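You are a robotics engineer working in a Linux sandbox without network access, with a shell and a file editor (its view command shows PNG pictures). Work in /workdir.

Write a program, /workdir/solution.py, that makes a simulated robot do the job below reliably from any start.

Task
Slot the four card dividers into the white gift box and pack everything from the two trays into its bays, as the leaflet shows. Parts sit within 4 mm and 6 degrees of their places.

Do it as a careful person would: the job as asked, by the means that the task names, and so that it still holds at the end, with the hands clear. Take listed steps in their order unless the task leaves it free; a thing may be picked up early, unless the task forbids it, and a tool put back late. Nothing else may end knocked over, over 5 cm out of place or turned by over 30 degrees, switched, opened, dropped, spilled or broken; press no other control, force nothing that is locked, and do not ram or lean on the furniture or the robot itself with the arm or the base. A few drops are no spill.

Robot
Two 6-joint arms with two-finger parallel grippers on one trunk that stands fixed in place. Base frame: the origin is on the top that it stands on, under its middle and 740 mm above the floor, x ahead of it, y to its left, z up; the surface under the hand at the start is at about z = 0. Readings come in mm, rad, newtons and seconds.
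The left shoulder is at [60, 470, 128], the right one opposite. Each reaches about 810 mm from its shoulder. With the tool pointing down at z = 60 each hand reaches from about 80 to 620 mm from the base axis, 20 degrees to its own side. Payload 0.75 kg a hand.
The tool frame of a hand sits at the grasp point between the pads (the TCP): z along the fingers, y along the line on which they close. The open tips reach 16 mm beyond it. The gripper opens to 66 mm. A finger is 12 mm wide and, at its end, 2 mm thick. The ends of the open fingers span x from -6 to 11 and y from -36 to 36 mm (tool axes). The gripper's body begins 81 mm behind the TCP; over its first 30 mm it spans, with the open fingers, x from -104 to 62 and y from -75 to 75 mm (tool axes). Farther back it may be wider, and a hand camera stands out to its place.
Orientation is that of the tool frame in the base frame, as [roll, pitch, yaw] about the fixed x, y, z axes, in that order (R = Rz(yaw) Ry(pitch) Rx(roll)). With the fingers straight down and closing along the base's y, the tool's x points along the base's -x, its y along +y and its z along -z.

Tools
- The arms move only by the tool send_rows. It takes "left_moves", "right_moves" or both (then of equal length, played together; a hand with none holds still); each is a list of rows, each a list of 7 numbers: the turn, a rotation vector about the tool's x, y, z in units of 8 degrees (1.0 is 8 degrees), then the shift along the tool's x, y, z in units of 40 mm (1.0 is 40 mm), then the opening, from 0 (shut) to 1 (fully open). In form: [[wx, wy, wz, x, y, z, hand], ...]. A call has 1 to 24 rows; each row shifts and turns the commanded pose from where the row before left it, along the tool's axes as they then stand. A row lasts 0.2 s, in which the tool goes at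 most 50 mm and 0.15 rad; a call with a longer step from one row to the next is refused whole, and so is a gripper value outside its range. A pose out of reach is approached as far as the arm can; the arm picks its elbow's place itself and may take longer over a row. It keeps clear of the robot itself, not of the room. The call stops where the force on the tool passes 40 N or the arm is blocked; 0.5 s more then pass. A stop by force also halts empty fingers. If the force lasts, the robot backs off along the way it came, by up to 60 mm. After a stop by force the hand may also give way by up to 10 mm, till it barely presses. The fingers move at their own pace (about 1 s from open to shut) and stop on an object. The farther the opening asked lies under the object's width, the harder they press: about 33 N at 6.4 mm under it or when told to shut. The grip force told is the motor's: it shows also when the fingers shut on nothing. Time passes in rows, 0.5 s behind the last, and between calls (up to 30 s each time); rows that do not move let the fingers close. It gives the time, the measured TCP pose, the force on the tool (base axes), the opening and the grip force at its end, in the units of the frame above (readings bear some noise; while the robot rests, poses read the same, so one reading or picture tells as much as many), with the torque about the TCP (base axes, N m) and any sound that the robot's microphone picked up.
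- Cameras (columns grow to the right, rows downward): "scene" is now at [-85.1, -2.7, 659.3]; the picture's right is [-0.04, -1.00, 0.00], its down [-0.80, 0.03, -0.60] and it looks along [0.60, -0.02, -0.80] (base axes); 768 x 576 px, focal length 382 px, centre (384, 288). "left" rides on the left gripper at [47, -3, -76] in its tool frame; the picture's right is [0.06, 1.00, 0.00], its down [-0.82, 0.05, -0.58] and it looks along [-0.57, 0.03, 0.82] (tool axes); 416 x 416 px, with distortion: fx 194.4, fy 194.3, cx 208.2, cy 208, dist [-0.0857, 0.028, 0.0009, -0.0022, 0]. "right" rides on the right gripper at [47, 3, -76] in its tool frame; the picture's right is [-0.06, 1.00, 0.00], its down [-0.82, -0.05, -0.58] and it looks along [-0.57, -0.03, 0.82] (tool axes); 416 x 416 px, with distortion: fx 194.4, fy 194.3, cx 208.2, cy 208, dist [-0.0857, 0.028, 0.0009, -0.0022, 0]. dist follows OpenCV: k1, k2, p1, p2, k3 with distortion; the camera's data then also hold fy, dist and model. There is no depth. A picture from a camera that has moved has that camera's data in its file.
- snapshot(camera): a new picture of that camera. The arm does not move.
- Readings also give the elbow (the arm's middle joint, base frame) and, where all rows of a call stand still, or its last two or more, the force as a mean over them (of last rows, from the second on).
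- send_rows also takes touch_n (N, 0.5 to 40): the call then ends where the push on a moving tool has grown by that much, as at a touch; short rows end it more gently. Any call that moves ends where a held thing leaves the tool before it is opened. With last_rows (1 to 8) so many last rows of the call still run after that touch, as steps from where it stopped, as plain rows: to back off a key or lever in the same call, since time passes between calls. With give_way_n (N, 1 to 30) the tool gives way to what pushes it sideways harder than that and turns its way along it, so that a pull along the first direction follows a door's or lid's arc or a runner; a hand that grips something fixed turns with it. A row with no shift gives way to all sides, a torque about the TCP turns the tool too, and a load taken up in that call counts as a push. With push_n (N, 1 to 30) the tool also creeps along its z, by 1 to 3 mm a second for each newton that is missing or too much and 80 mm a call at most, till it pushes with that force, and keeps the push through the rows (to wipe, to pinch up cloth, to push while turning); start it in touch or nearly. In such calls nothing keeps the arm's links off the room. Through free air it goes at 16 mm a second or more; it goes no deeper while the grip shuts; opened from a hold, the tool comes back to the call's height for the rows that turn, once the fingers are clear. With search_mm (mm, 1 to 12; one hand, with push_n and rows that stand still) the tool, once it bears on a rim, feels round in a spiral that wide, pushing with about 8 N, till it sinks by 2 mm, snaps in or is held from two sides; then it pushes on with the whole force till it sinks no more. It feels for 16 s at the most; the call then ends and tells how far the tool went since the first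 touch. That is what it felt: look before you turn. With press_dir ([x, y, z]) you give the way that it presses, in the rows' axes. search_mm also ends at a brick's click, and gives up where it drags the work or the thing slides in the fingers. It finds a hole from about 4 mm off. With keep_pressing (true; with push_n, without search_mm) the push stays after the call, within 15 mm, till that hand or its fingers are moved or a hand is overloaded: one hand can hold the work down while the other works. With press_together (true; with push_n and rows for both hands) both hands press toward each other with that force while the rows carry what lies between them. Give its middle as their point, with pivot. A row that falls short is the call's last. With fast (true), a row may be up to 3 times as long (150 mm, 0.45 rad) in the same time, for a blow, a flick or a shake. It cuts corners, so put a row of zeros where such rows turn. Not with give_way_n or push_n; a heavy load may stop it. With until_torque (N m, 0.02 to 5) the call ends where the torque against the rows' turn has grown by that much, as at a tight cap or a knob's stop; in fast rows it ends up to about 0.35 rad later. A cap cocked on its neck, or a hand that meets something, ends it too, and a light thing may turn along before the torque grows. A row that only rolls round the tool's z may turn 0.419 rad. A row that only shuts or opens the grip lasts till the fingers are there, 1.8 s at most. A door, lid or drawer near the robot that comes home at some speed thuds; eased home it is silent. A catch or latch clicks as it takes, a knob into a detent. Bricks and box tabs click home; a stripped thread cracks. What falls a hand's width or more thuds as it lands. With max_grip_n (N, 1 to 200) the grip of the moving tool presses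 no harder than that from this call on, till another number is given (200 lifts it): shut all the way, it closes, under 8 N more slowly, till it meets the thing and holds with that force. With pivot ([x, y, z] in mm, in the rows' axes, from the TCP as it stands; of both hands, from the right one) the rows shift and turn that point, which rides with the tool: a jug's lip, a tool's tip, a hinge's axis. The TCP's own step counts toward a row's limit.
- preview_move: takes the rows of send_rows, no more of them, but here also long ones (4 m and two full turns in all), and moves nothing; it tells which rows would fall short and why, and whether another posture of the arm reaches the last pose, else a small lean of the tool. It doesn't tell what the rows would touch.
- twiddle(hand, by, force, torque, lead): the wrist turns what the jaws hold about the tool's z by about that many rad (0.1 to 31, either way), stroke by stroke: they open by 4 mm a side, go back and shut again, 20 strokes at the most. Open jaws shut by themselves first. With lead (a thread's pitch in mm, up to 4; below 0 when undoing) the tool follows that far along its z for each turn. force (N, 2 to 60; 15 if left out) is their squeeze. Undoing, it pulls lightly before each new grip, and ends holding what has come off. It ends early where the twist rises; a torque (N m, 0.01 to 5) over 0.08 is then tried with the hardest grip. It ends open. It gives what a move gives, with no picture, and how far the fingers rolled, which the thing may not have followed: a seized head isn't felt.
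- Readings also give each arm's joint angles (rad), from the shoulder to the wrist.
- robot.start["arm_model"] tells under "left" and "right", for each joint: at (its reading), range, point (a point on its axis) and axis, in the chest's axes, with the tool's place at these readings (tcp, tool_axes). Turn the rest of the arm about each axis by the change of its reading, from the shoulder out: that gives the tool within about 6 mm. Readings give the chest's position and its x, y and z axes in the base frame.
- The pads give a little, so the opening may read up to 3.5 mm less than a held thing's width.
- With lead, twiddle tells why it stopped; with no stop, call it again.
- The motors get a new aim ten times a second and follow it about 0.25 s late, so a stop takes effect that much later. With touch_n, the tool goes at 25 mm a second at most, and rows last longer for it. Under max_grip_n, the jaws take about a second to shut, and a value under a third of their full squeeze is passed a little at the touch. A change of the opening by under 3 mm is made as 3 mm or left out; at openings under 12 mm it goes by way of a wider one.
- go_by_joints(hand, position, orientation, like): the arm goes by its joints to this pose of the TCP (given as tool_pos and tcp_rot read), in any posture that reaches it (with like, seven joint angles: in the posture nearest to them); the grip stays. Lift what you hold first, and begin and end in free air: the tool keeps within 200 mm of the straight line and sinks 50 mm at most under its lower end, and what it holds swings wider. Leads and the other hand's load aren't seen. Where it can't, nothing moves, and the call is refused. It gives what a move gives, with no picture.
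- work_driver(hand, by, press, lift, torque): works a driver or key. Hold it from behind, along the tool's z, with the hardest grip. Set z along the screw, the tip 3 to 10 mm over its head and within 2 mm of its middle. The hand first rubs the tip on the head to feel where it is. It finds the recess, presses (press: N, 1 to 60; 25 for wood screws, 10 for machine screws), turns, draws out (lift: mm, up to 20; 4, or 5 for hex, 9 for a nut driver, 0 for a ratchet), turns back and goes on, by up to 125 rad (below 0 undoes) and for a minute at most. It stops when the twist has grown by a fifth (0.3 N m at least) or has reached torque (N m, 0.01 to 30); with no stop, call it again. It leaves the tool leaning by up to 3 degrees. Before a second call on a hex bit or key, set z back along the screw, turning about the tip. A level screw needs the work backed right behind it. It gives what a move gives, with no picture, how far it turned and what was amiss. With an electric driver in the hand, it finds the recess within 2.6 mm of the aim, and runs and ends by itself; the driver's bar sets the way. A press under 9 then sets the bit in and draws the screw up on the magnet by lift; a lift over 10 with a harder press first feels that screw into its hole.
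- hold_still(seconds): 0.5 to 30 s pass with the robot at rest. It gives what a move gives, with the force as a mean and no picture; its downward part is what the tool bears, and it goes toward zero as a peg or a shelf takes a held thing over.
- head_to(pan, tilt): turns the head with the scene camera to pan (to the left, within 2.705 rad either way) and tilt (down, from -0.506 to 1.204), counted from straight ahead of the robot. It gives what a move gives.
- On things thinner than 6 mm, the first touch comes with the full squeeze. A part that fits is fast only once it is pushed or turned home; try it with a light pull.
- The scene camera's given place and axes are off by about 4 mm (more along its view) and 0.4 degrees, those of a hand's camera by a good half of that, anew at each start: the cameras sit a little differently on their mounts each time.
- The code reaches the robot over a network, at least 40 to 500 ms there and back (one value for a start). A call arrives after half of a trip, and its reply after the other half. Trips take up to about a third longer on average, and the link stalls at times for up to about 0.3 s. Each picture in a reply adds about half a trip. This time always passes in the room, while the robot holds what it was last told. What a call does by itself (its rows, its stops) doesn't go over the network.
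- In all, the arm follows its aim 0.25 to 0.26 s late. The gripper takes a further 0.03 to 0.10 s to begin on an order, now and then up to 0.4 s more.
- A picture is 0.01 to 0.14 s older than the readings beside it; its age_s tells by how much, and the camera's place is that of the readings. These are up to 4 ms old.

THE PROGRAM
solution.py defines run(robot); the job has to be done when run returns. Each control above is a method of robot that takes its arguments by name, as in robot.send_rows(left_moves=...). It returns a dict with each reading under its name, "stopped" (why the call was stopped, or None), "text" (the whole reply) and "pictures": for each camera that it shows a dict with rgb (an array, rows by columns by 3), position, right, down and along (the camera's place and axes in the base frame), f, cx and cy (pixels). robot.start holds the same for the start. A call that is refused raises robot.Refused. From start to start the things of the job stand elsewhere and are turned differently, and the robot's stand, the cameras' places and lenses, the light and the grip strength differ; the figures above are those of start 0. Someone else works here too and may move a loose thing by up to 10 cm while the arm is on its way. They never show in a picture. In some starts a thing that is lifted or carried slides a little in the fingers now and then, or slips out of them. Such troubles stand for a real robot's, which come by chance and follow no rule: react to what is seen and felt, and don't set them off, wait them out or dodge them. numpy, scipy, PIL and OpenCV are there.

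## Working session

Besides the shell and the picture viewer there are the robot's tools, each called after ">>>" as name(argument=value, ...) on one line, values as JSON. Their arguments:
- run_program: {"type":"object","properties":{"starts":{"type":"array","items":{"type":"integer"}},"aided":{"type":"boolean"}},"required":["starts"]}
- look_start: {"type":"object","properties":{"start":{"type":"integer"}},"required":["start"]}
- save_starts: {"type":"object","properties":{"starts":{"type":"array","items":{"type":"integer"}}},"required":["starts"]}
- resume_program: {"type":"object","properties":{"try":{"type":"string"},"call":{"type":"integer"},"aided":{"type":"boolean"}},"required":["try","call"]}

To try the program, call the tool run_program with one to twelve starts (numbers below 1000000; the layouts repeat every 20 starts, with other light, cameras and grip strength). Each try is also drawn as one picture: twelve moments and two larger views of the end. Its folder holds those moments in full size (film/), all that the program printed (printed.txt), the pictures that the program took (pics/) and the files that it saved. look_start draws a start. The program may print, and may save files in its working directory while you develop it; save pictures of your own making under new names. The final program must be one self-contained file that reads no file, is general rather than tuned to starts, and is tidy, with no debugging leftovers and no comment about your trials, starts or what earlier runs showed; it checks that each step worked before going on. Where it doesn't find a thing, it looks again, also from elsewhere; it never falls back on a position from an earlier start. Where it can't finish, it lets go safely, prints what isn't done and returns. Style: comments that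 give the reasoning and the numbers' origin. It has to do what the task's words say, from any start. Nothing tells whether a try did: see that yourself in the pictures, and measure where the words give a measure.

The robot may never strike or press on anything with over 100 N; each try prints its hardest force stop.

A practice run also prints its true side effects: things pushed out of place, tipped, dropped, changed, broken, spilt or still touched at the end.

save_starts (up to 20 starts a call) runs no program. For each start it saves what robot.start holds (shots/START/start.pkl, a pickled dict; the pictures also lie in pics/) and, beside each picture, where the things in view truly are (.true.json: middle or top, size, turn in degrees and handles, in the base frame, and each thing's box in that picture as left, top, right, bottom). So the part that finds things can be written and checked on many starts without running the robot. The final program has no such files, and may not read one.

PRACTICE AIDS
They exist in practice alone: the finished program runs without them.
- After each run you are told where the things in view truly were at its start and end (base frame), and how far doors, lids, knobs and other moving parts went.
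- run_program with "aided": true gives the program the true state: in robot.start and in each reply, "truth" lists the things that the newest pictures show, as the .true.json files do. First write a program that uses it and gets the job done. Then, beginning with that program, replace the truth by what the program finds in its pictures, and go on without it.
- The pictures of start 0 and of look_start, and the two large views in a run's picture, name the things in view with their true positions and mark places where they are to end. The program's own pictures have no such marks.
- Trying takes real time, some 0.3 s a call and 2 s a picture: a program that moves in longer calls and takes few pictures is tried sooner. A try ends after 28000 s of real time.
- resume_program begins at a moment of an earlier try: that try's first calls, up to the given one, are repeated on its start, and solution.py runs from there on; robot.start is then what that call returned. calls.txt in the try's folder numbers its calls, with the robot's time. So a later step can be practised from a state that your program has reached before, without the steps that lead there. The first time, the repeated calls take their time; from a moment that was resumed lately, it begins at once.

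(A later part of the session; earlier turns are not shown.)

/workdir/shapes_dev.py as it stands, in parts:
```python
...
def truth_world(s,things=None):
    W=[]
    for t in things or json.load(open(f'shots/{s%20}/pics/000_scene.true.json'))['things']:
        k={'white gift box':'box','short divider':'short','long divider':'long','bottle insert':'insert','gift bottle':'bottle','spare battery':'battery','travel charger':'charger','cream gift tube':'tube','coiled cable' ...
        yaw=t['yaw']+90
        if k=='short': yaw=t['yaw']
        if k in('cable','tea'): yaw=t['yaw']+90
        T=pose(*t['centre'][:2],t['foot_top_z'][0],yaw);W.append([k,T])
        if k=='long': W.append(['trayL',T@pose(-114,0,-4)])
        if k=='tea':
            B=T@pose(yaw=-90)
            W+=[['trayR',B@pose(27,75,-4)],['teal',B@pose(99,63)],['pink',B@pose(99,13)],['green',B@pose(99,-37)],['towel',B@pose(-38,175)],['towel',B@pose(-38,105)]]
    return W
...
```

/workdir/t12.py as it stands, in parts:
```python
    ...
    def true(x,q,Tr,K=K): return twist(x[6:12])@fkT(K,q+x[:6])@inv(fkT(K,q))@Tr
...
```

View /workdir/v/a.png

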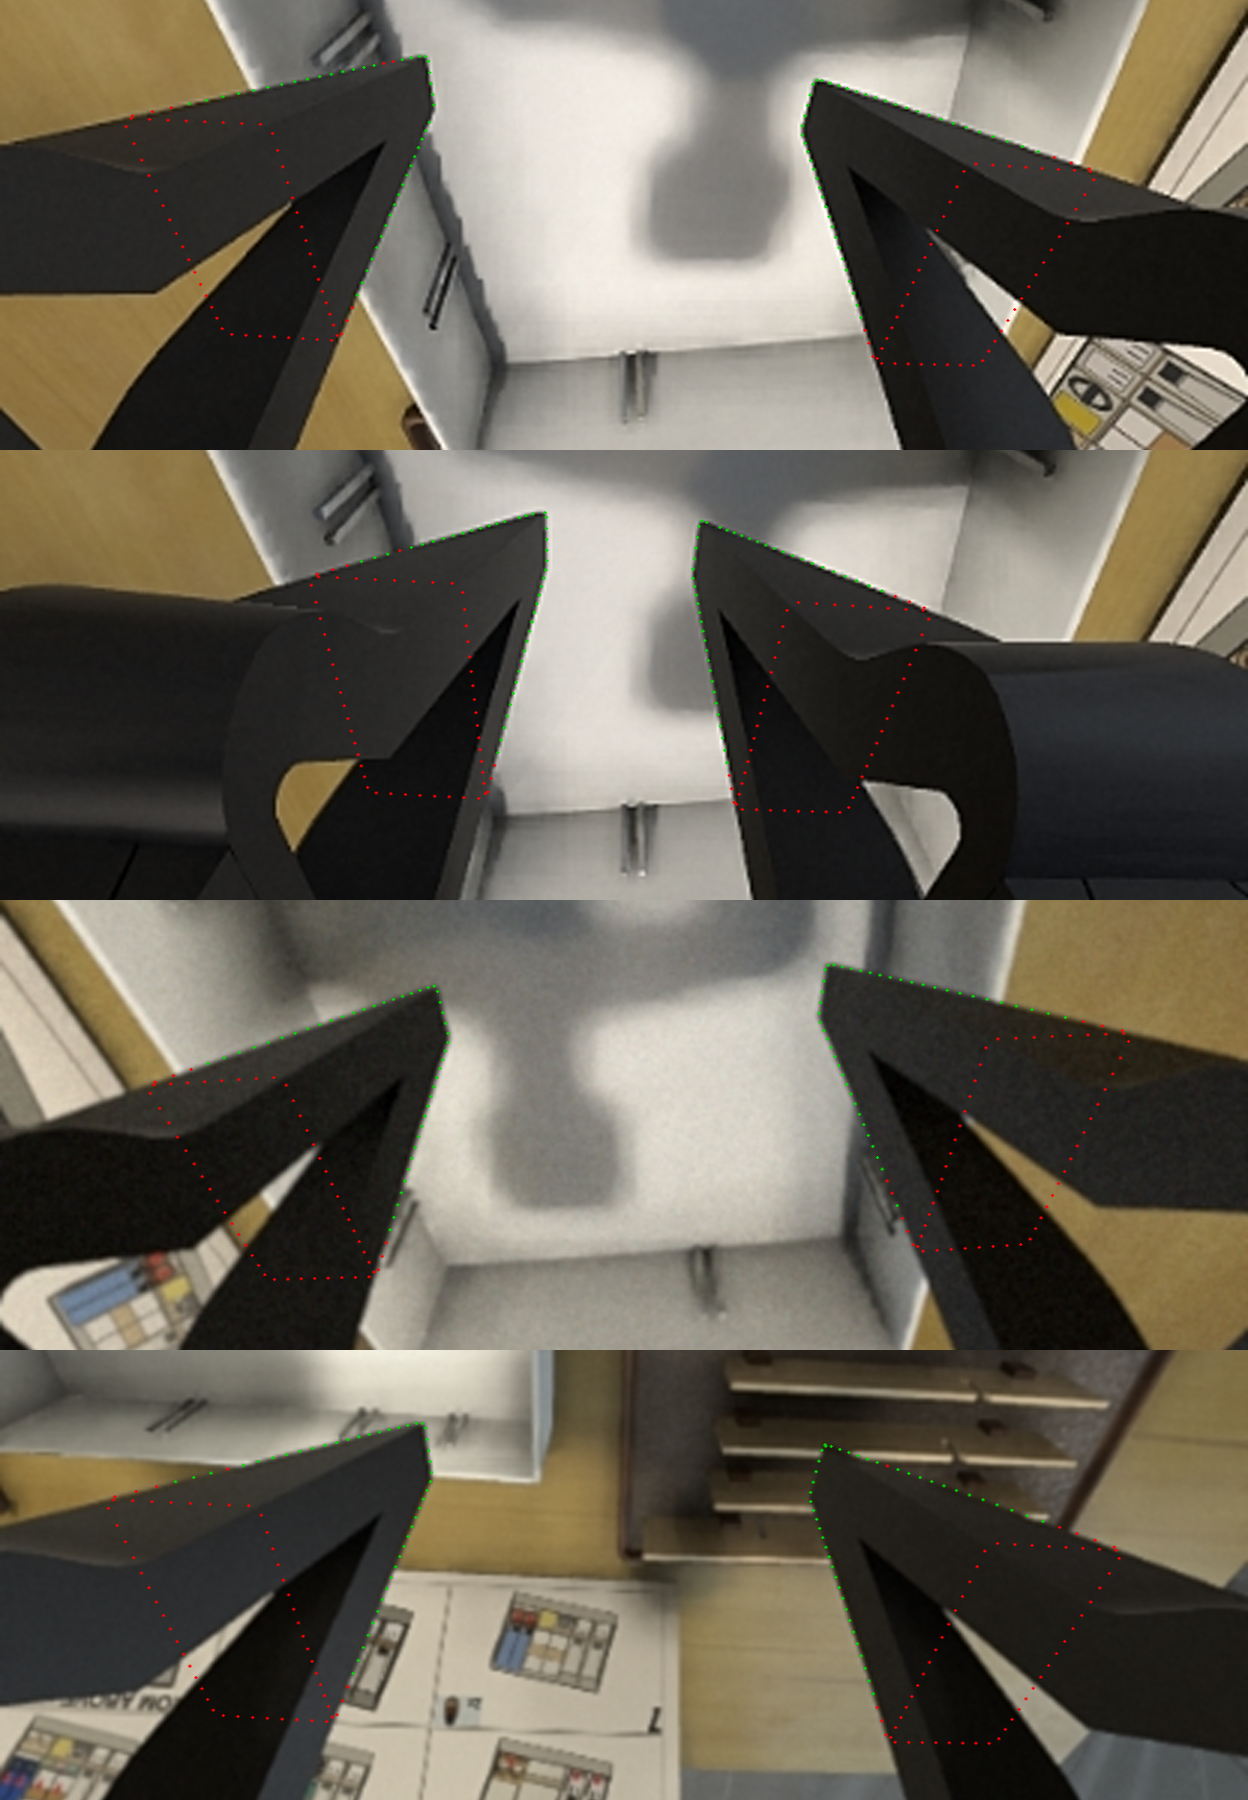

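```bash
cd /workdir; cp -r src src_old; cat > src/a_geom.py <<'E'
import itertools

import cv2
import numpy as np
from scipy.spatial import ConvexHull
from scipy.spatial.transform import Rotation

DEG = np.pi / 180


# ----------------------------------------------------------------------------
# Poses: 4 x 4 matrices, lengths in mm
# ----------------------------------------------------------------------------
def pose(x=0.0, y=0.0, z=0.0, yaw=0.0, pitch=0.0, roll=0.0):
    """A pose from a place and from turns in degrees (roll first, yaw last)."""
    T = np.eye(4)
    T[:3, :3] = Rotation.from_euler('xyz', [roll, pitch, yaw], degrees=True).as_matrix()
    T[:3, 3] = x, y, z
    return T


def inv(T):
    out = np.eye(4)
    out[:3, :3] = T[:3, :3].T
    out[:3, 3] = -T[:3, :3].T @ T[:3, 3]
    return out


def apply(T, points):
    return np.asarray(points, float) @ T[:3, :3].T + T[:3, 3]


def twist(step):
    """The pose of a small step: a shift in mm and a rotation vector."""
    T = np.eye(4)
    T[:3, :3] = cv2.Rodrigues(np.array(step[3:], float))[0]
    T[:3, 3] = step[:3]
    return T


def step_of(T):
    return np.r_[T[:3, 3], Rotation.from_matrix(T[:3, :3]).as_rotvec()]


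def adjoint(T):
    """Turns a small step of the frame T into the same motion of the frame it is given in."""
    out = np.zeros((6, 6))
    out[:3, :3] = out[3:, 3:] = T[:3, :3]
    out[:3, 3:] = np.cross(T[:3, 3], T[:3, :3].T).T
    return out


def shifted(T, shift):
    out = T.copy()
    out[:3, 3] += shift
    return out


def raised(T, height):
    return shifted(T, (0, 0, height))


def between(A, B, share):
    return A @ twist(share * step_of(inv(A) @ B))


def apart(A, B):
    """The distance in mm and the angle in degrees between two poses."""
    step = step_of(inv(A) @ B)
    return np.linalg.norm(step[:3]), np.linalg.norm(step[3:]) / DEG


def yaw_of(T):
    return np.arctan2(T[1, 0], T[0, 0]) / DEG


def tilt_of(T):
    return np.arccos(min(1.0, T[2, 2])) / DEG


def unit(v):
    return v / np.maximum(np.linalg.norm(v, axis=-1, keepdims=True), 1e-9)


def spread(shift, turn):
    """The covariance of a step, from standard deviations in mm and in degrees."""
    return np.diag(np.r_[np.broadcast_to(shift, 3), np.broadcast_to(turn, 3) * DEG] ** 2)


# ----------------------------------------------------------------------------
# Shapes: every thing is a few convex solids with a rough colour
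# ----------------------------------------------------------------------------
class Solid:
    """The convex hull of some points, with samples along its edges."""

    def __init__(self, points, colour=(30, 30, 30), spacing=2.0):
        self.points = np.array(points, float)
        self.colour = np.array(colour, float)
        hull = ConvexHull(self.points)
        self.planes = np.unique(np.round(hull.equations, 5) + 0.0, axis=0)
        self.low, self.high = self.points.min(0), self.points.max(0)
        self.middle = (self.low + self.high) / 2
        self.radius = np.linalg.norm(self.points - self.middle, axis=1).max()
        rows = []
        for face, (corners, beside) in enumerate(zip(hull.simplices, hull.neighbors)):
            for k, other in enumerate(beside):
                n1, n2 = hull.equations[face, :3], hull.equations[other, :3]
                if other < face or n1 @ n2 > 0.9999:
                    continue
                a, b = np.delete(corners, k)
                length = np.linalg.norm(self.points[a] - self.points[b])
                count = max(1, int(round(length / spacing)))
                rows += [[a, b, (i + 0.5) / count, length / count, *n1, *n2] for i in range(count)]
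        self.samples = np.array(rows)

    def edges(self):
        """Rows of place, direction, length, and the normals of the two faces."""
        a, b = (self.points[self.samples[:, k].astype(int)] for k in (0, 1))
        return np.c_[a + (b - a) * self.samples[:, 2:3], unit(b - a), self.samples[:, 3:]]

    def enter(self, origin, rays):
        """How far along each ray it is hit (inf: missed), and the normal there."""
        outside = self.planes[:, :3] @ origin + self.planes[:, 3]
        slope = rays @ self.planes[:, :3].T
        slope[np.abs(slope) < 1e-9] = 1e-9
        far = -outside / slope
        way_in = np.where(slope < 0, far, -np.inf)
        face = way_in.argmax(1)
        near = way_in[np.arange(len(rays)), face]
        hit = (near > 0) & (near <= np.where(slope > 0, far, np.inf).min(1))
        return np.where(hit, near, np.inf), self.planes[face, :3]


def block(xs, ys, zs, colour=(30, 30, 30), round_off=0.0, spacing=2.0):
    """A cuboid; its edges may be rounded off with a radius."""
    if not round_off:
        return Solid(list(itertools.product(xs, ys, zs)), colour, spacing)
    ball = [(1, 0, 0), (0, 1, 0), (0, 0, 1), (.707, .707, 0), (.707, 0, .707), (0, .707, .707)]
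    limits = np.sort([xs, ys, zs], axis=1)
    points = []
    for corner in itertools.product((0, 1), repeat=3):
        sign = 2 * np.array(corner) - 1
        points += [limits[range(3), corner] + sign * round_off * (np.array(b) - 1) for b in ball]
    return Solid(points, colour, spacing)


def ring(rx, ry, count=20):
    turn = (np.arange(count) + 0.5) * 2 * np.pi / count
    return np.c_[rx * np.cos(turn), ry * np.sin(turn)]


def turned(profile, colour, y=0.0):
    """A round solid about z, from (radius, height) pairs."""
    return Solid([(u, y + v, z) for r, z in profile for u, v in ring(r, r)], colour)


class Shape:
    def __init__(self, solids):
        self.solids = solids
        self.edges = np.vstack([s.edges() for s in solids])
        self.corners = np.vstack([s.points for s in solids])
        self.frame = np.vstack([self.corners, self.edges[:, :3]])
        self.low, self.high = self.corners.min(0), self.corners.max(0)
        self.middle = (self.low + self.high) / 2
        self.radius = np.linalg.norm(self.corners - self.middle, axis=1).max()

    def distance(self, points, limit):
        """How far the nearest of the points lies outside (below 0: inside), up to a limit."""
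        points = points[((points > self.low - limit) & (points < self.high + limit)).all(1)]
        for solid in self.solids if len(points) else ():
            near = points[((points > solid.low - limit) & (points < solid.high + limit)).all(1)]
            if len(near):
                limit = min(limit, (near @ solid.planes[:, :3].T + solid.planes[:, 3]).max(1).min())
        return limit


def gap(some, others, limit=10.0):
    """The least distance between two lists of (shape, pose) bodies, up to a limit."""
    for (a, A), (b, B) in itertools.product(some, others):
        T = inv(B) @ A
        middle = apply(T, a.middle)
        if np.linalg.norm(middle - np.clip(middle, b.low, b.high)) < a.radius + max(limit, 0):
            reach = max(limit, 0.1)
            limit = min(limit, b.distance(apply(T, a.frame), reach), a.distance(apply(inv(T), b.frame), reach))
    return limit


def near_sphere(origin, rays, middle, radius):
    to = middle - origin
    along = rays @ to
    return (to @ to - along ** 2 < radius ** 2) & (along > -radius)


TABLE = (165, 135, 70)
DARK = 20.0  # added to colours before their log, so that grain in black parts makes no edges


def shaded(colour, up):
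    """The light comes from above, so faces are the brighter the more they look up."""
    return colour * (0.66 + 0.34 * np.maximum(up, 0))[:, None]


def cast(bodies, origin, rays):
    """Trace unit rays through (shape, pose) bodies and onto the table.

    Gives the depth, the number of the body hit (-1: none) and the log of the colour there.
    """
    depth = np.where(rays[:, 2] < -1e-3, -origin[2] / np.minimum(rays[:, 2], -1e-3), np.inf)
    owner = np.full(len(rays), -1)
    colour = np.tile(TABLE, (len(rays), 1)).astype(float)
    for number, (shape, T) in enumerate(bodies):
        close = np.flatnonzero(near_sphere(origin, rays, apply(T, shape.middle), shape.radius))
        if not len(close):
            continue
        start, local = apply(inv(T), origin), rays[close] @ T[:3, :3]
        for solid in shape.solids:
            near = near_sphere(start, local, solid.middle, solid.radius)
            if near.any():
                far, normal = solid.enter(start, local[near])
                first = far < depth[close[near]]
                some = close[near][first]
                depth[some], owner[some] = far[first], number
                colour[some] = shaded(solid.colour, normal[first] @ T[2, :3])
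    return depth, owner, np.log(colour + DARK)
E
cat > src/b_view.py <<'E'


# ----------------------------------------------------------------------------
# Pictures, and the edges of shapes in them
# ----------------------------------------------------------------------------
class View:
    """One picture. T is the camera's pose (x right, y down, z along)."""

    def __init__(self, picture):
        self.rgb = np.asarray(picture['rgb'])
        self.smooth = cv2.GaussianBlur(self.rgb.astype(np.float32), (0, 0), 0.5) + np.float32(DARK)
        self.f = np.array([picture['f'], picture.get('fy', picture['f'])], float)
        # The centre is given from the picture's corner; arrays count from the first pixel's middle.
        self.centre = np.array([picture['cx'], picture['cy']], float) - 0.5
        self.dist = np.asarray(picture.get('dist', np.zeros(5)), float)
        axes = np.array([picture['right'], picture['down'], picture['along']], float).T
        self.T = np.eye(4)
        self.T[:3, :3] = Rotation.from_matrix(axes).as_matrix()
        self.T[:3, 3] = picture['position']

    def pixel(self, points):
        """Project points that are given in the camera's own axes."""
        depth = np.maximum(points[..., 2], 1.0)
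        x, y = points[..., 0] / depth, points[..., 1] / depth
        if self.dist.any():
            # Far outside the lens's field its polynomial means nothing, so it is capped there.
            r2 = np.minimum(x * x + y * y, 3.0)
            k1, k2, p1, p2, k3 = self.dist
            gain = 1 + r2 * (k1 + r2 * (k2 + r2 * k3))
            x, y = (x * gain + 2 * p1 * x * y + p2 * (r2 + 2 * x * x),
                    y * gain + 2 * p2 * x * y + p1 * (r2 + 2 * y * y))
        return np.stack([x, y], -1) * self.f + self.centre

    def project(self, points):
        return self.pixel(apply(inv(self.T), points))

    def sees(self, uv, margin=3):
        height, width = self.rgb.shape[:2]
        return ((uv[..., 0] >= margin) & (uv[..., 0] <= width - 1 - margin)
                & (uv[..., 1] >= margin) & (uv[..., 1] <= height - 1 - margin))


def sample(image, uv):
    """An image's values between its pixels. OpenCV takes the places in rows of limited length."""
    flat = uv.reshape(-1, 2).astype(np.float32)
    padded = np.r_[flat, np.zeros((-len(flat) % 1024 or 1024, 2), np.float32)].reshape(-1, 1024, 2)
    values = cv2.remap(image, padded, None, cv2.INTER_LINEAR, borderMode=cv2.BORDER_REPLICATE)
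    return values.reshape(-1, *image.shape[2:])[:len(flat)].reshape(*uv.shape[:-1], *image.shape[2:])


class Outline:
    """Points on the visible edges of the wanted bodies, as a view should show them.

    For each point: its body, its place on that body, its pixel, the edge's normal in the
    picture, and the colours and bodies expected before and behind the edge along that normal.
    """

    def __init__(self, view, bodies, wanted, spacing=3.0):
        origin, rows = view.T[:3, 3], []
        for number in wanted:
            shape, T = bodies[number]
            e = shape.edges
            sight = e[:, :3] - apply(inv(T), origin)
            front1, front2 = (sight * e[:, 7:10]).sum(1) < 0, (sight * e[:, 10:13]).sum(1) < 0
            crease = (e[:, 7:10] * e[:, 10:13]).sum(1) < 0.6
            index = np.flatnonzero((front1 != front2) | (crease & front1))
            to_camera = inv(view.T) @ T
            P, tangent = apply(to_camera, e[index, :3]), e[index, 3:6] @ to_camera[:3, :3].T
            uv = view.pixel(P)
            run = (view.pixel(P + 0.1 * tangent) - uv) * 10
            length = np.linalg.norm(run, axis=1) * e[index, 6] * ((P[:, 2] > 15) & view.sees(uv))
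            keep = np.diff(np.floor(np.r_[0, np.cumsum(length)] / spacing)) > 0
            rows.append(np.c_[np.full(len(P), number), index, e[index, :3], P, tangent, uv, unit(run)][keep])
        rows = np.vstack(rows)
        body, P, uv = rows[:, 0].astype(int), rows[:, 5:8], rows[:, 11:13]
        normal = np.c_[-rows[:, 14], rows[:, 13]]
        across = unit(np.cross(P, rows[:, 8:11]))
        across *= np.sign(((view.pixel(P + 0.1 * across) - uv) * normal).sum(1))[:, None]
        # One ray meets the edge, and one passes 0.6 px to either side of it.
        rays = np.vstack([unit(unit(P) + side * 0.6 / view.f[0] * across) for side in (0, -1, 1)])
        rays = rays @ view.T[:3, :3].T
        depth, owner, colour = cast(bodies, origin, rays)
        depth, owner, colour = depth.reshape(3, -1), owner.reshape(3, -1), colour.reshape(3, -1, 3)
        distance = np.linalg.norm(P, axis=1)
        change = colour[2] - colour[1]
        contrast = np.linalg.norm(change, axis=1) / np.sqrt(3)
        keep = (depth[0] > distance - 0.8) & (contrast > 0.08) & (owner[1:] == body).any(0)
        # Where a thing stands on something, its edge is lost in the shade of the corner.
        foot = (rows[:, 4] < 1.0) & (depth[1:].max(0) < distance + 4)
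        keep &= ~foot
        self.body, self.index, self.local = body[keep], rows[keep, 1].astype(int), rows[keep, 2:5]
        self.uv, self.normal = uv[keep], normal[keep]
        self.colours, self.owners = colour[1:, keep], owner[1:, keep]
        self.change, self.contrast = unit(change[keep]) / np.sqrt(3), contrast[keep]

    def keep(self, which):
        for name in ('body', 'index', 'local', 'uv', 'normal', 'change', 'contrast'):
            setattr(self, name, getattr(self, name)[which])
        self.colours, self.owners = self.colours[:, which], self.owners[:, which]

    def points(self, bodies):
        poses = np.array([T for _, T in bodies])[self.body]
        return np.einsum('nij,nj->ni', poses[:, :3, :3], self.local) + poses[:, :3, 3]

    def motion(self, view, bodies):
        """Project anew; tell how far each point moves along its normal for a step of its body
        and for one of the camera."""
        P = apply(inv(view.T), self.points(bodies))
        self.uv = view.pixel(P)
        pull = np.stack([((view.pixel(P + 0.05 * axis) - self.uv) * self.normal).sum(1) / 0.05
                         for axis in np.eye(3)], 1)
        turns = np.array([T[:3, :3] for _, T in bodies])[self.body]
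        on_body = np.einsum('nji,nj->ni', turns, pull @ view.T[:3, :3].T)
        return np.c_[on_body, np.cross(self.local, on_body)], -np.c_[pull, np.cross(P, pull)]

    def find_edges(self, view, reach):
        """Up to four edges within reach px of each point: their offsets and worth (0 to 1)."""
        reach = np.broadcast_to(reach, len(self.uv))[:, None]
        far = np.ceil(reach.max(initial=1.0)) + 1
        offsets = np.arange(-far, far + 0.1, 0.5)
        along = np.c_[self.normal[:, 1], -self.normal[:, 0]]
        line = self.uv[:, None] + self.normal[:, None] * offsets[:, None]
        profile = sum(sample(view.smooth, line + along[:, None] * k) for k in (-1.2, 0, 1.2)) / 3
        # Blur acts on the plain values, so they place an edge; their log weighs it, in shade too.
        plain, log = (np.einsum('nkc,nc->nk', values, self.change) for values in (profile, np.log(profile)))
        slope = plain[:, 2:] - plain[:, :-2]
        before, here, after = slope[:, :-2], slope[:, 1:-1], slope[:, 2:]
        bend = np.minimum(before - 2 * here + after, -1e-9)
        place = offsets[2:-2] + 0.25 * np.clip((before - after) / bend, -1, 1)
        # A sharp edge spreads over about 3 px, and shade may take half of its contrast.
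        strong = np.clip(self.contrast / 7, 0.025, 0.09)[:, None]
        worth = np.clip((log[:, 3:-1] - log[:, 1:-3] - 0.008) / strong, 0, 1)
        worth *= (here >= before) & (here > after) & (np.abs(place) <= reach) & view.sees(line[:, 2:-2], 1)
        best = np.argsort(-worth * (1 - 0.05 * np.abs(place) / reach), axis=1)[:, :4]
        return np.take_along_axis(place, best, 1), np.take_along_axis(worth, best, 1)


def settle(design, places, worth, information, offset, widths):
    """Robust least squares: the step that puts the points on edges found near them.

    Each point is shared among its edges by how well they agree; the width of that agreement
    shrinks from pass to pass. `information` and `offset` are the prior: the weight of, and the
    way back to, what was believed before. Also gives the new information and each point's fit.
    """
    step = np.zeros(design.shape[1])
    for width in widths:
        width = np.broadcast_to(width, len(places))
        miss = places - (design @ step)[:, None]
        share = worth * np.exp(-0.5 * (miss / width[:, None]) ** 2)
        share /= share.sum(1, keepdims=True) + 0.25
        # Errors along one edge go together: seven points count as one of 0.4 px.
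        weight = share.sum(1) / (7 * np.maximum(0.4, 0.5 * width) ** 2)
        aim = (share * places).sum(1) / (share.sum(1) + 1e-9)
        normal = design.T @ (design * weight[:, None]) + information
        step = np.linalg.solve(normal, design.T @ (weight * aim) + information @ offset)
    miss = places - (design @ step)[:, None]
    return step, normal, (worth * np.exp(-0.5 * (miss / 0.9) ** 2)).max(1, initial=0)
E
cat > src/c_things.py <<'E'


# ----------------------------------------------------------------------------
# The kit. Sizes are measured from close pictures. Each frame has its origin in the middle of
# the thing's underside, with the axes it has in the packed box: x to the back, y to the left.
# ----------------------------------------------------------------------------
WHITE, CARD, BLACK = (225, 225, 225), (190, 155, 110), (28, 28, 28)
BOX_X, BOX_Y, RIM, WALL, FLOOR = 95.0, 129.5, 62.0, 2.5, 2.5
SLOTS_Y, SLOT_X = (81.3, 34.3, -56.8), -27.5  # the middles between the pairs of guide ribs
CARD_TOP = FLOOR + 36
TRAY_FLOOR = 4.0


def box_shape():
    x, y = BOX_X - WALL, BOX_Y - WALL
    solids = [block((-x, x), (-y, y), (0, FLOOR), (215, 215, 215), spacing=20)]
    for s in (-1, 1):
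        solids += [block((s * x, s * BOX_X), (-BOX_Y, BOX_Y), (0, RIM), WHITE),
                   block((-BOX_X, BOX_X), (s * y, s * BOX_Y), (0, RIM), WHITE)]
        for k in (-1, 1):
            solids += [block((s * x, s * (x - 3)), (slot + 2.4 * k, slot + 4.8 * k), (FLOOR, CARD_TOP), WHITE)
                       for slot in SLOTS_Y]
            solids.append(block((SLOT_X + 2.4 * k, SLOT_X + 4.8 * k), (s * y, s * (y - 3)), (FLOOR, CARD_TOP), WHITE))
    return Shape(solids)


def tray_shape():
    solids = [block((-139, 139), (-139, 139), (0, TRAY_FLOOR), (75, 66, 60), spacing=20)]
    for s in (-1, 1):
        solids += [block((s * 133.2, s * 140), (-137, 137), (0, 11), (85, 50, 35), 2, 4),
                   block((-137, 137), (s * 133.2, s * 140), (0, 11), (85, 50, 35), 2, 4)]
    return Shape(solids)


def short_divider_shape():
    """It has a notch from above, with a flared mouth, where the long divider crosses."""
    solids = [block((-91.3, 91.3), (-1.5, 1.5), (0, 18), CARD)]
    for s in (-1, 1):
        side = [(s * 91.3, 1), (s * 91.3, 36), (SLOT_X + s * 2.2, 1), (SLOT_X + s * 2.2, 33), (SLOT_X + s * 3.9, 36)]
        solids.append(Solid([(x, y, z) for x, z in side for y in (-1.5, 1.5)], CARD))
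    return Shape(solids)


def long_divider_shape():
    """It has three slits from below."""
    ends = [126] + [slot + s * 2.2 for slot in SLOTS_Y for s in (1, -1)] + [-126]
    return Shape([block((-1.5, 1.5), (-126, 126), (18, 36), CARD)]
                 + [block((-1.5, 1.5), ends[i:i + 2], (0, 35), CARD) for i in (0, 2, 4, 6)])


def tube_shape():
    """As it lies: on its shoulder and its crimp, the axis sloping by 4 degrees."""
    lying = pose(z=11.9, pitch=4)
    cap = [(x, u, v) for x in (-56, -38) for u, v in ring(11.5, 11.5)]
    body = [(-36, u, v) for u, v in ring(12.3, 12.3)] + list(itertools.product([56], (-20, 20), (-0.4, 0.4)))
    return Shape([Solid(apply(lying, cap), BLACK), Solid(apply(lying, body), WHITE)])


def cable_shape():
    """An oval coil of twelve pieces, with a black strap across it."""
    section = [(0, 5), (0, 12.8), (1.5, 16.7), (3.6, 16.7), (5.1, 12.8), (5.1, 5), (3.6, 1), (1.5, 1)]
    turns = np.arange(13) * np.pi / 6
    coil = [Solid([((27.5 - d) * np.cos(u), (19 - d) * np.sin(u), z) for u in turns[i:i + 2] for d, z in section],
                  (205, 205, 200)) for i in range(12)]
    return Shape(coil + [Solid([(x, u, 9 + v) for x in (-4.1, 4.1) for u, v in ring(20, 9, 12)], BLACK)])


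def brick(length, width, height, colour, round_off=0.0):
    return block((-length / 2, length / 2), (-width / 2, width / 2), (0, height), colour, round_off)


def towel_shape():
    towel = brick(108, 40.6, 18, WHITE, 4)
    band = [(x, y * 1.01, z * 1.01) for x in (-12, 12) for _, y, z in towel.points]
    return Shape([towel, Solid(band, (200, 150, 90))])


SHAPES = {
    'box': box_shape(),
    'tray': tray_shape(),
    'short divider': short_divider_shape(),
    'long divider': long_divider_shape(),
    'tube': tube_shape(),
    'charger': Shape([brick(48, 33, 24, WHITE, 2.5)]),
    # The insert's two holes are drawn as dark discs.
    'insert': Shape([brick(54, 66, 30, (205, 165, 110))]
                    + [turned([(15.5, 29), (15.5, 30.1)], (95, 75, 50), y) for y in (-16.1, 16.1)]),
    'dental kit': Shape([brick(112, 27, 16.5, (60, 170, 150))]),
    'comb': Shape([brick(112, 27, 16.5, (215, 135, 150))]),
    'cotton buds': Shape([brick(112, 27, 16.5, (125, 165, 60))]),
    'cable': cable_shape(),
    'tea': Shape([brick(54, 38, 30, (200, 175, 25))]),
    'towel': towel_shape(),
    'battery': Shape([brick(100, 28, 64, (45, 85, 190), 3.5)]),
    'bottle': Shape([turned([(14.3, 0), (14.3, 56.5), (10, 66)], (130, 75, 40)), turned([(10, 66), (10, 84)], BLACK)]),
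}
E
python - <<'E'
import json
d=json.load(open('/workdir/shots/0/pics/000_scene.true.json'))
for t in d['things']:
    if 'tube' in t['name'] or 'cable' in t['name']: print(t)
import pickle
st=pickle.load(open('/workdir/shots/0/start.pkl','rb'))
print({k:v for k,v in st.items() if k not in('pictures','text')})
print({k:v for k,v in st['pictures']['left'].items() if k!='rgb'})
E
```

```text
{'name': 'cream gift tube', 'centre': [418.0, -223.0, 18.0], 'size': [39.0, 112.0, 28.0], 'yaw': -87.0, 'tilt': 2, 'foot_top_z': [2.0, 34.0], 'box': [461, 260, 488, 302]}
{'name': 'cream gift tube', 'centre': [422.0, -287.0, 18.0], 'size': [39.0, 112.0, 28.0], 'yaw': -87.0, 'tilt': 2, 'foot_top_z': [2.0, 34.0], 'box': [489, 259, 518, 300]}
{'name': 'coiled cable', 'centre': [325.0, 203.0, 13.0], 'size': [38.0, 54.0, 18.0], 'yaw': 0.0, 'tilt': 0, 'foot_top_z': [4.0, 22.0], 'box': [258, 313, 286, 333]}
{'stopped': None, 't': 0.0, 'left_tool_pos': [319.9, 154.3, 221.8], 'left_tcp_rot': [3.133, -0.007, 3.142], 'left_wrist_force': [-0.3, 0.2, -0.8], 'left_moment': [0.04, 0.05, 0.02], 'left_gripper_width': 66.0, 'left_gripper_force': 0.1, 'left_joint angles': [0.883, 0.176, 0.0, 1.367, 0.0, 1.611, 0.881], 'left_elbow': [131.1, 384.0, 413.0], 'right_tool_pos': [328.3, -131.4, 221.5], 'right_tcp_rot': [-3.135, -0.011, -3.14], 'right_wrist_force': [0.9, 0.9, -0.7], 'right_moment': [-0.05, 0.05, -0.01], 'right_gripper_width': 66.0, 'right_gripper_force': 0.1, 'right_joint angles': [0.899, 0.262, 0.0, 1.246, 0.003, 1.646, 0.895], 'right_elbow': [144.1, -364.0, 402.2], 'chest position': [0.0, -0.0, 128.1], 'chest axes': [[1.0, -0.0002, 0.0], [0.0002, 1.0, 0.0], [0.0, 0.0, 1.0]], 'head pan, tilt': [-0.037, 0.923], 'arm_model': {'left': {'at': [0.88244, 0.17558, 0.0, 1.36712, 0.00052, 1.61059, 0.88209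], 'range': [[-3.05433, 3.05433], [-1.81514, 1.22173], [0.0, 0.0], [0.03491, 3.10669], [-3.05433, 3.05433], [-1.8326, 2.19911], [-3.05433, 3.05433]], 'point': [[60.0, 470.0, -48.0], [60.0, 470.0, 0.0], [60.0, 470.0, 0.0], [130.5, 384.2, 285.0], [257.5, 229.8, 290.6], [321.0, 152.6, 293.5], [320.2, 153.6, 188.7]], 'axis': [[0.0, 0.0, -1.0], [0.7723, 0.6353, 0.0], [0.0, 0.0, 0.0], [0.7723, 0.6353, 0.0], [-0.635, 0.772, -0.0281], [0.7723, 0.6352, -0.0005], [0.0078, -0.0087, 0.9999]], 'slides': [False, False, False, False, False, False, False], 'tcp': [319.6, 154.4, 93.7], 'tool_axes': [[-1.0, -0.0004, 0.007], [-0.0003, 1.0, 0.0087], [-0.007, 0.0087, -0.9999]]}, 'right': {'at': [0.89902, 0.2618, 0.0, 1.24651, 0.00401, 1.64619, 0.89605], 'range': [[-3.05433, 3.05433], [-1.81514, 1.22173], [0.0, 0.0], [0.03491, 3.10669], [-3.05433, 3.05433], [-1.8326, 2.19911], [-3.05433, 3.05433]], 'point': [[60.0, -470.0, -48.0], [60.0, -470.0, 0.0], [60.0, -470.0, 0.0], [144.1, -364.2, 274.4], [268.4, -208.0, 286.9], [330.5, -129.9, 293.1], [329.3, -130.6, 188.4]], 'axis': [[0.0, 0.0, 1.0], [-0.7827, 0.6224, 0.0], [0.0, 0.0, 0.0], [-0.7827, 0.6224, 0.0], [0.6212, 0.7812, 0.0624], [-0.7828, 0.6222, 0.004], [-0.0112, -0.0076, -0.9999]], 'slides': [False, False, False, False, False, False, False], 'tcp': [328.3, -131.4, 93.4], 'tool_axes': [[-0.9999, -0.0024, 0.0104], [-0.0025, 1.0, -0.0076], [-0.0104, -0.0076, -0.9999]]}}}
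{'position': array([271.8, 149.1, 297.9]), 'right': array([-0.0615,  0.9981,  0.0103]), 'down': array([0.8197, 0.0447, 0.5711]), 'along': array([ 0.5695,  0.0436, -0.8208]), 'f': 194.4, 'cx': 208.2, 'cy': 208.0, 'fy': 194.3, 'dist': array([-0.0857,  0.028 ,  0.0009, -0.0022,  0.    ]), 'model': 'radial', 'age_s': 0.026}
```

```bash
cd /workdir; cat > src/d_arm.py <<'E'


# ----------------------------------------------------------------------------
# The arms
# ----------------------------------------------------------------------------
OPEN = 66.0
TIP = 16.0                           # the fingertips lie this far beyond the TCP
DOWN = np.diag([-1.0, 1.0, -1.0, 1.0])  # the tool pointing down, closing along y
JOINTS = [0, 1, 3, 4, 5, 6]          # the third of the seven readings is no joint on this arm


def finger_shape(side, swell=0.0):
    """One finger, measured from its pad. It is a wedge: 10 mm wide and sharp at the tip."""
    def level(z, x0, x1, y0, y1):
        return [(x, side * y, z) for x in (x0 - swell, x1 + swell) for y in (y0 - swell / 2, y1 + swell)]
    tip, waist = level(TIP + swell, -1.3, 8.9, 0.5, 0.8), level(-25, -16, 16.8, 4.1, 19.9)
    return Shape([Solid(tip + waist),
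                  Solid(waist + level(-38, -22, 27, 5, 25) + level(-57, -28, 27, 6, 26) + level(-78, -18, 18, 6, 26),
                        spacing=6)])


FINGERS = {side: finger_shape(side) for side in (-1, 1)}
FINGER_BLINDS = {side: finger_shape(side, 1.2) for side in (-1, 1)}  # what they hide, with a margin
# The gripper's body, the wrist, and the housing that stands out on the side away from the camera.
PALM = Shape([block((-36, 36), (-77, 77), (-114, -76), spacing=8), block((-34, 34), (-34, 34), (-230, -114), spacing=8),
              block((-106, -30), (-30, 30), (-165, -81), spacing=8)])
LENS = Shape([block((30, 63), (-18, 18), (-92, -68), spacing=8)])
LINK = Shape([block((-45, 45), (-45, 45), (-30, 336), spacing=40)])  # the upper arm and the forearm, 306 and 300 mm


def hand_bodies(T, opening, fingers=FINGERS):
    return [(fingers[s], T @ pose(y=s * opening / 2)) for s in (-1, 1)] + [(PALM, T), (LENS, T)]


def link_between(a, b):
    T = np.eye(4)
    T[:3, 2], T[:3, 3] = unit(b - a), a
    T[:3, 0] = unit(np.cross(T[:3, 2], (0.01, 0.01, 1)))
    T[:3, 1] = np.cross(T[:3, 2], T[:3, 0])
    return LINK, T


def glide(A, B, share):
    """A tool pose between two. Turning by yaw keeps the wrist off the end of its range."""
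    a, b = (Rotation.from_matrix((T @ DOWN)[:3, :3]).as_euler('xyz', degrees=True) for T in (A, B))
    roll, pitch, yaw = a + share * (b - a)
    return pose(*(A[:3, 3] + share * (B[:3, 3] - A[:3, 3])), yaw, pitch, roll) @ DOWN


class Arm:
    """An arm's geometry, where it truly is, and how it trails its command.

    `error` is what the pictures have taught: the offsets of the six joint readings, then a step
    each for the arm's foot, for the camera's mount, and for what is left over near this posture.
    """

    def __init__(self, side, start, at):
        self.side, self.sign, self.at = side, 1 if side == 'left' else -1, at
        model, chest = start['arm_model'][side], np.array(start['chest position'], float)
        self.zero = np.array(model['at'])[JOINTS]
        self.limits = np.array(model['range'])[JOINTS]
        self.points = np.array(model['point'])[JOINTS] + chest
        self.axes = unit(np.array(model['axis'])[JOINTS])
        self.tool = pose(*(model['tcp'] + chest))
        self.tool[:3, :3] = Rotation.from_matrix(np.array(model['tool_axes']).T).as_matrix()
        self.foot = pose(*self.points[0, :2])
        self.error = np.zeros(24)
        self.read(start)
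        self.mount = inv(self.reading) @ View(start['pictures'][side]).T
        self.aim, self.opening = self.q.copy(), self.width
        # Friction: command less reading, in rad, after a joint has gone down (row 0) or up (row 1).
        # The shoulder carries the arm, so it trails by far the most, and only when it lifts.
        self.lag = np.array([[-4.5, -46, -16, -6, -9, -9], [4.5, 0, 5, 6, 9, 9]]) / 1000
        self.heading = np.zeros(6, int)

    def read(self, reply):
        self.reading = pose(*reply[self.side + '_tool_pos'], *np.array(reply[self.side + '_tcp_rot'])[::-1] / DEG)
        # The pose is read more finely than the joints, so they are worked back from it.
        self.q = self.solve(self.reading, np.array(reply[self.side + '_joint angles'])[JOINTS])
        self.width, self.squeeze = reply[self.side + '_gripper_width'], reply[self.side + '_gripper_force']
        self.pose = self.true(self.q)

    def chain(self, q):
        """The tool's pose, and a point on each joint's axis and its direction."""
        T, points, axes = np.eye(4), [], []
        for point, axis, angle in zip(self.points, self.axes, q - self.zero):
            points.append(apply(T, point))
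            axes.append(T[:3, :3] @ axis)
            link = twist(np.r_[0, 0, 0, axis * angle])
            link[:3, 3] = point - link[:3, :3] @ point
            T = T @ link
        return T @ self.tool, np.array(points), np.array(axes)

    def jacobian(self, q):
        """The tool's pose and its step, in its own axes, for a turn of each joint."""
        T, points, axes = self.chain(q)
        return T, np.c_[np.cross(axes, T[:3, 3] - points) @ T[:3, :3], axes @ T[:3, :3]].T

    def solve(self, target, q):
        """The joint angles for a pose by the arm's model, from a guess; None if there are none."""
        for _ in range(25):
            T, J = self.jacobian(q)
            change = np.linalg.solve(J, step_of(inv(T) @ target))
            q = q + change * min(1, 0.4 / (np.abs(change).max() + 1e-12))
            if np.abs(change).max() < 2e-5:
                return q
        return None

    def stand(self):
        return self.foot @ twist(self.error[6:12]) @ inv(self.foot)

    def true(self, q):
        return self.stand() @ self.chain(q + self.error[:6])[0] @ twist(self.error[18:])

    def camera(self):
        return self.pose @ self.mount @ twist(self.error[12:18])

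    def nominal(self, T):
        return inv(self.stand()) @ T @ inv(twist(self.error[18:]))

    def stretch(self, T):
        """How far the wrist is from the shoulder for a true pose. The arm is straight at 606 mm."""
        wrist = apply(self.nominal(T) @ inv(self.tool), self.points[4])
        return np.linalg.norm(wrist - self.points[1])

    def joints_for(self, T, guess=None):
        """The joint readings at which the tool is truly at a pose; None if it can't get there."""
        if self.stretch(T) > 596:
            return None
        q = self.solve(self.nominal(T), (self.q if guess is None else guess) + self.error[:6])
        if q is None:
            return None
        q = q - self.error[:6]
        return q if ((q > self.limits[:, 0] + 0.07) & (q < self.limits[:, 1] - 0.07)).all() else None

    def bodies(self, fingers=FINGERS):
        points = apply(self.stand(), self.chain(self.q + self.error[:6])[1])
        return (hand_bodies(self.pose, self.width, fingers)
                + [link_between(points[1], points[2]), link_between(points[2], points[4])])

    def aims_along(self, waypoints, pace):
        """Joint commands, one a row, that lead through true poses in spite of the friction."""
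        aims, aim, q, here = [], self.aim, self.q, self.pose
        for there in waypoints:
            distance, angle = apart(here, there)
            count = int(np.ceil(max(distance / pace, angle / (pace / 5.5), 1e-6)))
            # Longer stretches start and end gently.
            shares = np.arange(1, count + 1) / count if count < 3 else np.r_[np.arange(count) + 0.5, count] / count
            for share in shares:
                goal = self.joints_for(glide(here, there, share), q)
                if goal is None:
                    raise Trouble('the %s arm cannot reach %s' % (self.side, there[:3, 3].round()))
                # A joint is left alone if it would move the fingertips by less than 0.15 mm.
                moves = np.abs(goal - q) > (3e-4, 3e-4, 4e-4, 8e-4, 8e-4, 1.5e-3)
                self.heading = np.where(moves, np.sign(goal - q), self.heading).astype(int)
                aim = np.where(moves, goal + self.lag[(goal > q).astype(int), range(6)], aim)
                q = np.where(moves, goal, q)
                aims.append(aim)
            here = there
        return aims

    def rows_for(self, aims):
        """Each command as a step from the one before, split where it is too long for one row."""
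        rows = []
        for aim in aims:
            A, B = self.chain(self.aim)[0], self.chain(aim)[0]
            distance, angle = apart(A, B)
            count = int(np.ceil(max(distance / 49, angle / 8.4, 1e-6)))
            poses = [between(A, B, k / count) for k in range(count + 1)]
            rows += [step_of(inv(a) @ b) for a, b in zip(poses, poses[1:])]
            self.aim = aim
        return [[*(step[3:] / (8 * DEG)), *(step[:3] / 40)] for step in rows]

    def learn_lag(self):
        """After a free move: the lag just seen holds for going on, and shifts that for going back."""
        for j in np.flatnonzero(self.heading):
            row = int(self.heading[j] > 0)
            news = self.aim[j] - self.q[j] - self.lag[row, j]
            self.lag[row, j] += news
            self.lag[1 - row, j] += 0.5 * news
        self.heading[:] = 0
E
cat > src/e_world.py <<'E'


# ----------------------------------------------------------------------------
# Finding a thing in a picture
# ----------------------------------------------------------------------------
def likeness(log, colour):
    """How well pixels (log of their colour, 0 to 1) match a colour. Shade may darken it."""
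    off = log - colour
    bright = off.mean(-1)
    hue = ((off - bright[..., None]) ** 2).sum(-1)
    return np.exp(-0.5 * (hue / 0.25 ** 2 + (bright / np.where(bright > 0, 0.4, 0.55)) ** 2))


def search(view, shape, T, half, turns, cell, count):
    """The likeliest poses of a shape, shifted from T by up to `half` and turned by any of `turns`.

    A pose scores where the shape's colour lies just inside its outline and not just outside.
    Seen on level planes, a shift of the shape is a shift of the picture, which makes that quick.
    """
    n, pad = int(half / cell), int((1.3 * shape.radius + 12) / cell)
    grid = np.arange(-n - pad, n + pad + 1) * cell
    plane = np.stack(np.meshgrid(grid + T[0, 3], grid + T[1, 3], [0.0], indexing='ij'), -1)[:, :, 0]
    logs, maps, best, best_turn = {}, {}, np.zeros((2 * n + 1,) * 2, np.float32), np.zeros((2 * n + 1,) * 2)
    for turn in turns:
        body = [(shape, shifted(pose(yaw=turn) @ shifted(T, -T[:3, 3]), T[:3, 3]))]
        spacing = shape.radius * view.f[0] / np.linalg.norm(view.T[:3, 3] - T[:3, 3]) / 9
        outline = Outline(view, body, [0], spacing)
        points = outline.points(body)
        points[:, 2] = np.round(points[:, 2] / (3 * cell)) * 3 * cell
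        uv = view.project(points)
        to_plane = np.linalg.inv(np.stack([view.project(points + axis) - uv for axis in np.eye(3)[:2]], 2))
        sides = [points[:, :2] - T[:2, 3] + np.einsum('nij,nj->ni', to_plane, outline.uv - uv + k * outline.normal)
                 for k in (-1.4, 1.4)]
        sides = np.clip(np.round(np.array(sides) / cell).astype(int) + pad, 0, 2 * pad)
        total, full = np.zeros_like(best), 1e-6
        for side, i in zip(*np.nonzero(outline.owners == 0)):
            colour, height = outline.colours[side, i], points[i, 2]
            key = (height, *np.round(colour / 0.3))
            if height not in logs:
                logs[height] = np.log(sample(view.smooth, view.project(plane + (0, 0, height)))) - view.tint
            if key not in maps:
                maps[key] = likeness(logs[height], colour).astype(np.float32)
            (a, b), (c, d) = sides[side, i], sides[1 - side, i]
            total += maps[key][a:a + 2 * n + 1, b:b + 2 * n + 1] - maps[key][c:c + 2 * n + 1, d:d + 2 * n + 1]
            full += 1 if outline.owners[1 - side, i] else 1 - likeness(outline.colours[1 - side, i], colour)
        best_turn[total / full > best] = turn
        best = np.maximum(best, total / full)
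    peaks = np.argwhere((best == cv2.dilate(best, np.ones((5, 5)))) & (best > 0))
    peaks = peaks[np.argsort(-best[peaks[:, 0], peaks[:, 1]])[:count]]
    return [(best[i, j], shifted(pose(yaw=best_turn[i, j]) @ shifted(T, -T[:3, 3]),
                                 T[:3, 3] + ((i - n) * cell, (j - n) * cell, 0))) for i, j in peaks]


def snap(view, shape, T, others, doubt, reach=4.0):
    """Pull one shape onto the picture's edges. Gives its pose, the share of its visible outline
    that is there (and in the right colour), and the number of points on that outline."""
    first, information = T, np.linalg.inv(doubt)
    for r in (reach, 2.5):
        bodies = [(shape, T)] + others
        outline = Outline(view, bodies, [0], 2.0)
        if len(outline.uv) < 8:
            return T, 0.0, 0
        design = outline.motion(view, bodies)[0]
        step, _, fit = settle(design, *outline.find_edges(view, r), information, step_of(inv(T) @ first),
                              np.maximum(0.7, r * np.array([0.5, 0.35, 0.25])))
        T = T @ twist(step)
    outline.motion(view, [(shape, T)] + others)
    sides = np.stack([outline.uv + k * outline.normal for k in (-1.3, 1.3)])
    colour = likeness(np.log(sample(view.smooth, sides)) - view.tint, outline.colours)[outline.owners == 0]
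    return T, fit.mean() * min(1.0, colour.mean() / 0.6), len(fit)
E
cat > dev.py <<'E'
import glob,pickle,json,sys,time
from PIL import Image
exec(compile(''.join(open(f).read() for f in sorted(glob.glob('/workdir/src/[a-y]_*.py'))),'all','exec'))
open('/workdir/all','w').write(''.join(open(f).read() for f in sorted(glob.glob('/workdir/src/[a-y]_*.py'))))
np.set_printoptions(precision=2, suppress=True, linewidth=170)
def loadpic(path):
    d=json.load(open(path.replace('.png','.json'))); d['rgb']=np.array(Image.open(path).convert('RGB')); return d
def overlay(view,ol,good=None,scale=3,crop=None,rot=False):
    im=cv2.resize(view.rgb,None,fx=scale,fy=scale,interpolation=cv2.INTER_CUBIC)
    if ol is not None:
      for i,p in enumerate(getattr(ol,'uv',ol)):
        g=1 if good is None else good[i]
        cv2.circle(im,tuple(int(k) for k in np.round(((p+0.5)*scale-0.5)*16)),int(12),(0,220,0) if g>0.4 else (255,0,0),-1,cv2.LINE_AA,4)
    if crop: im=im[crop[1]*scale:crop[3]*scale,crop[0]*scale:crop[2]*scale]
    return im[::-1,::-1] if rot else im
def save(ims,cols,name='v/a.png'):
    h=max(i.shape[0] for i in ims);w=max(i.shape[1] for i in ims)
    W=np.zeros((h*((len(ims)+cols-1)//cols),w*cols,3),np.uint8)
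    for k,i in enumerate(ims): W[(k//cols)*h:(k//cols)*h+i.shape[0],(k%cols)*w:(k%cols)*w+i.shape[1]]=i
    Image.fromarray(W).save(name)
def toolpose(r,side):
    T=np.eye(4);T[:3,3]=r[side+'_tool_pos'];T[:3,:3]=Rotation.from_euler('xyz',r[side+'_tcp_rot']).as_matrix();return T
def ortho(view,T,xr,yr,z,res=0.5,grid=10,lab=20):
    xs=np.arange(xr[1],xr[0],-res)-res/2; ys=np.arange(yr[1],yr[0],-res)-res/2
    X,Y=np.meshgrid(xs,ys,indexing='ij'); uv=view.project(apply(T,np.stack([X,Y,X*0+z],-1))).astype(np.float32)
    im=cv2.remap(view.rgb,uv,None,cv2.INTER_CUBIC)
    if grid:
        for x in range(int(np.ceil(xr[0]/grid))*grid,int(xr[1])+1,grid):
            for y in range(int(np.ceil(yr[0]/grid))*grid,int(yr[1])+1,grid):
                r,c=int(round((xr[1]-x)/res)),int(round((yr[1]-y)/res)); im[max(r-1,0):r+1,max(c-1,0):c+1]=(255,0,0) if x%50 or y%50 else (0,0,255)
        for x in range(int(np.ceil(xr[0]/lab))*lab,int(xr[1])+1,lab): cv2.putText(im,str(x),(0,int((xr[1]-x)/res)+4),0,0.4,(0,255,255),1)
        for y in range(int(np.ceil(yr[0]/lab))*lab,int(yr[1])+1,lab): cv2.putText(im,str(y),(int((yr[1]-y)/res)-12,12),0,0.4,(0,255,255),1)
    return im
NAMES={'white gift box':'box','short divider':'short divider','long divider':'long divider','bottle insert':'insert','gift bottle':'bottle','spare battery':'battery','travel charger':'charger','cream gift tube':'tube','coiled cable':'cable','tea carton':'tea'}
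def truth_world(s,things=None):
    W=[]
    for t in things or json.load(open(f'/workdir/shots/{s}/pics/000_scene.true.json'))['things']:
        k=NAMES[t['name']];yaw=t['yaw']+(0 if k=='short divider' else 90)
        T=pose(*t['centre'][:2],0 if k=='box' else 4,yaw);W.append([k,T])
        if k=='long divider': W.append(['tray',T@pose(-112.6,0.3,-4)])
        if k=='tea':
            B=T@pose(yaw=-90)
            W+=[['tray',B@pose(27,74.5,-4)],['dental kit',B@pose(100.5,62)],['comb',B@pose(100.5,12)],['cotton buds',B@pose(100.5,-38)],['towel',B@pose(-38.7,175.5)],['towel',B@pose(-38.7,105.5)]]
    return W
E
cat > t14.py <<'E'
from dev import *
A=[]
for s in range(20):
    W=truth_world(s);t=[T for k,T in W if k=='tray'];b=W[0][1] if W[0][0]=='box' else [T for k,T in W if k=='box'][0]
    t.sort(key=lambda T:-T[1,3])
    print(s,*['(%.0f %.0f %.0f)'%(T[0,3],T[1,3],yaw_of(T)) for T in (t[0],b,t[1])],len(W),end=' | ' if s%2==0 else '\n')
E
python t14.py
```

```text
0 (362 290 0) (377 -21 12) (352 -335 3) 23 | 1 (358 249 -1) (342 -49 -2) (353 -341 -2) 23
2 (353 260 3) (323 -42 0) (351 -379 -1) 23 | 3 (357 270 -2) (339 -73 -5) (354 -381 -1) 23
4 (360 265 0) (364 -41 -5) (359 -346 0) 23 | 5 (358 264 -1) (335 -43 1) (351 -343 -3) 23
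6 (359 249 0) (326 -45 -3) (347 -353 -5) 23 | 7 (355 260 1) (340 -36 5) (348 -342 1) 23
8 (360 265 0) (321 -40 0) (351 -348 -1) 23 | 9 (351 250 0) (335 -40 0) (344 -333 -3) 23
10 (359 282 1) (323 -10 -3) (348 -338 -3) 23 | 11 (360 265 0) (318 -70 -3) (348 -374 0) 23
12 (360 265 0) (316 -52 -5) (355 -350 3) 23 | 13 (358 261 1) (337 -51 3) (345 -350 0) 23
14 (360 265 0) (325 -40 8) (359 -346 0) 23 | 15 (356 253 -2) (314 -81 2) (349 -380 0) 23
16 (360 265 0) (313 -51 0) (345 -342 -1) 23 | 17 (358 280 0) (289 -51 3) (347 -364 -1) 23
18 (353 258 -1) (329 -79 1) (350 -377 -3) 23 | 19 (350 285 2) (378 -17 -8) (353 -341 2) 23
```

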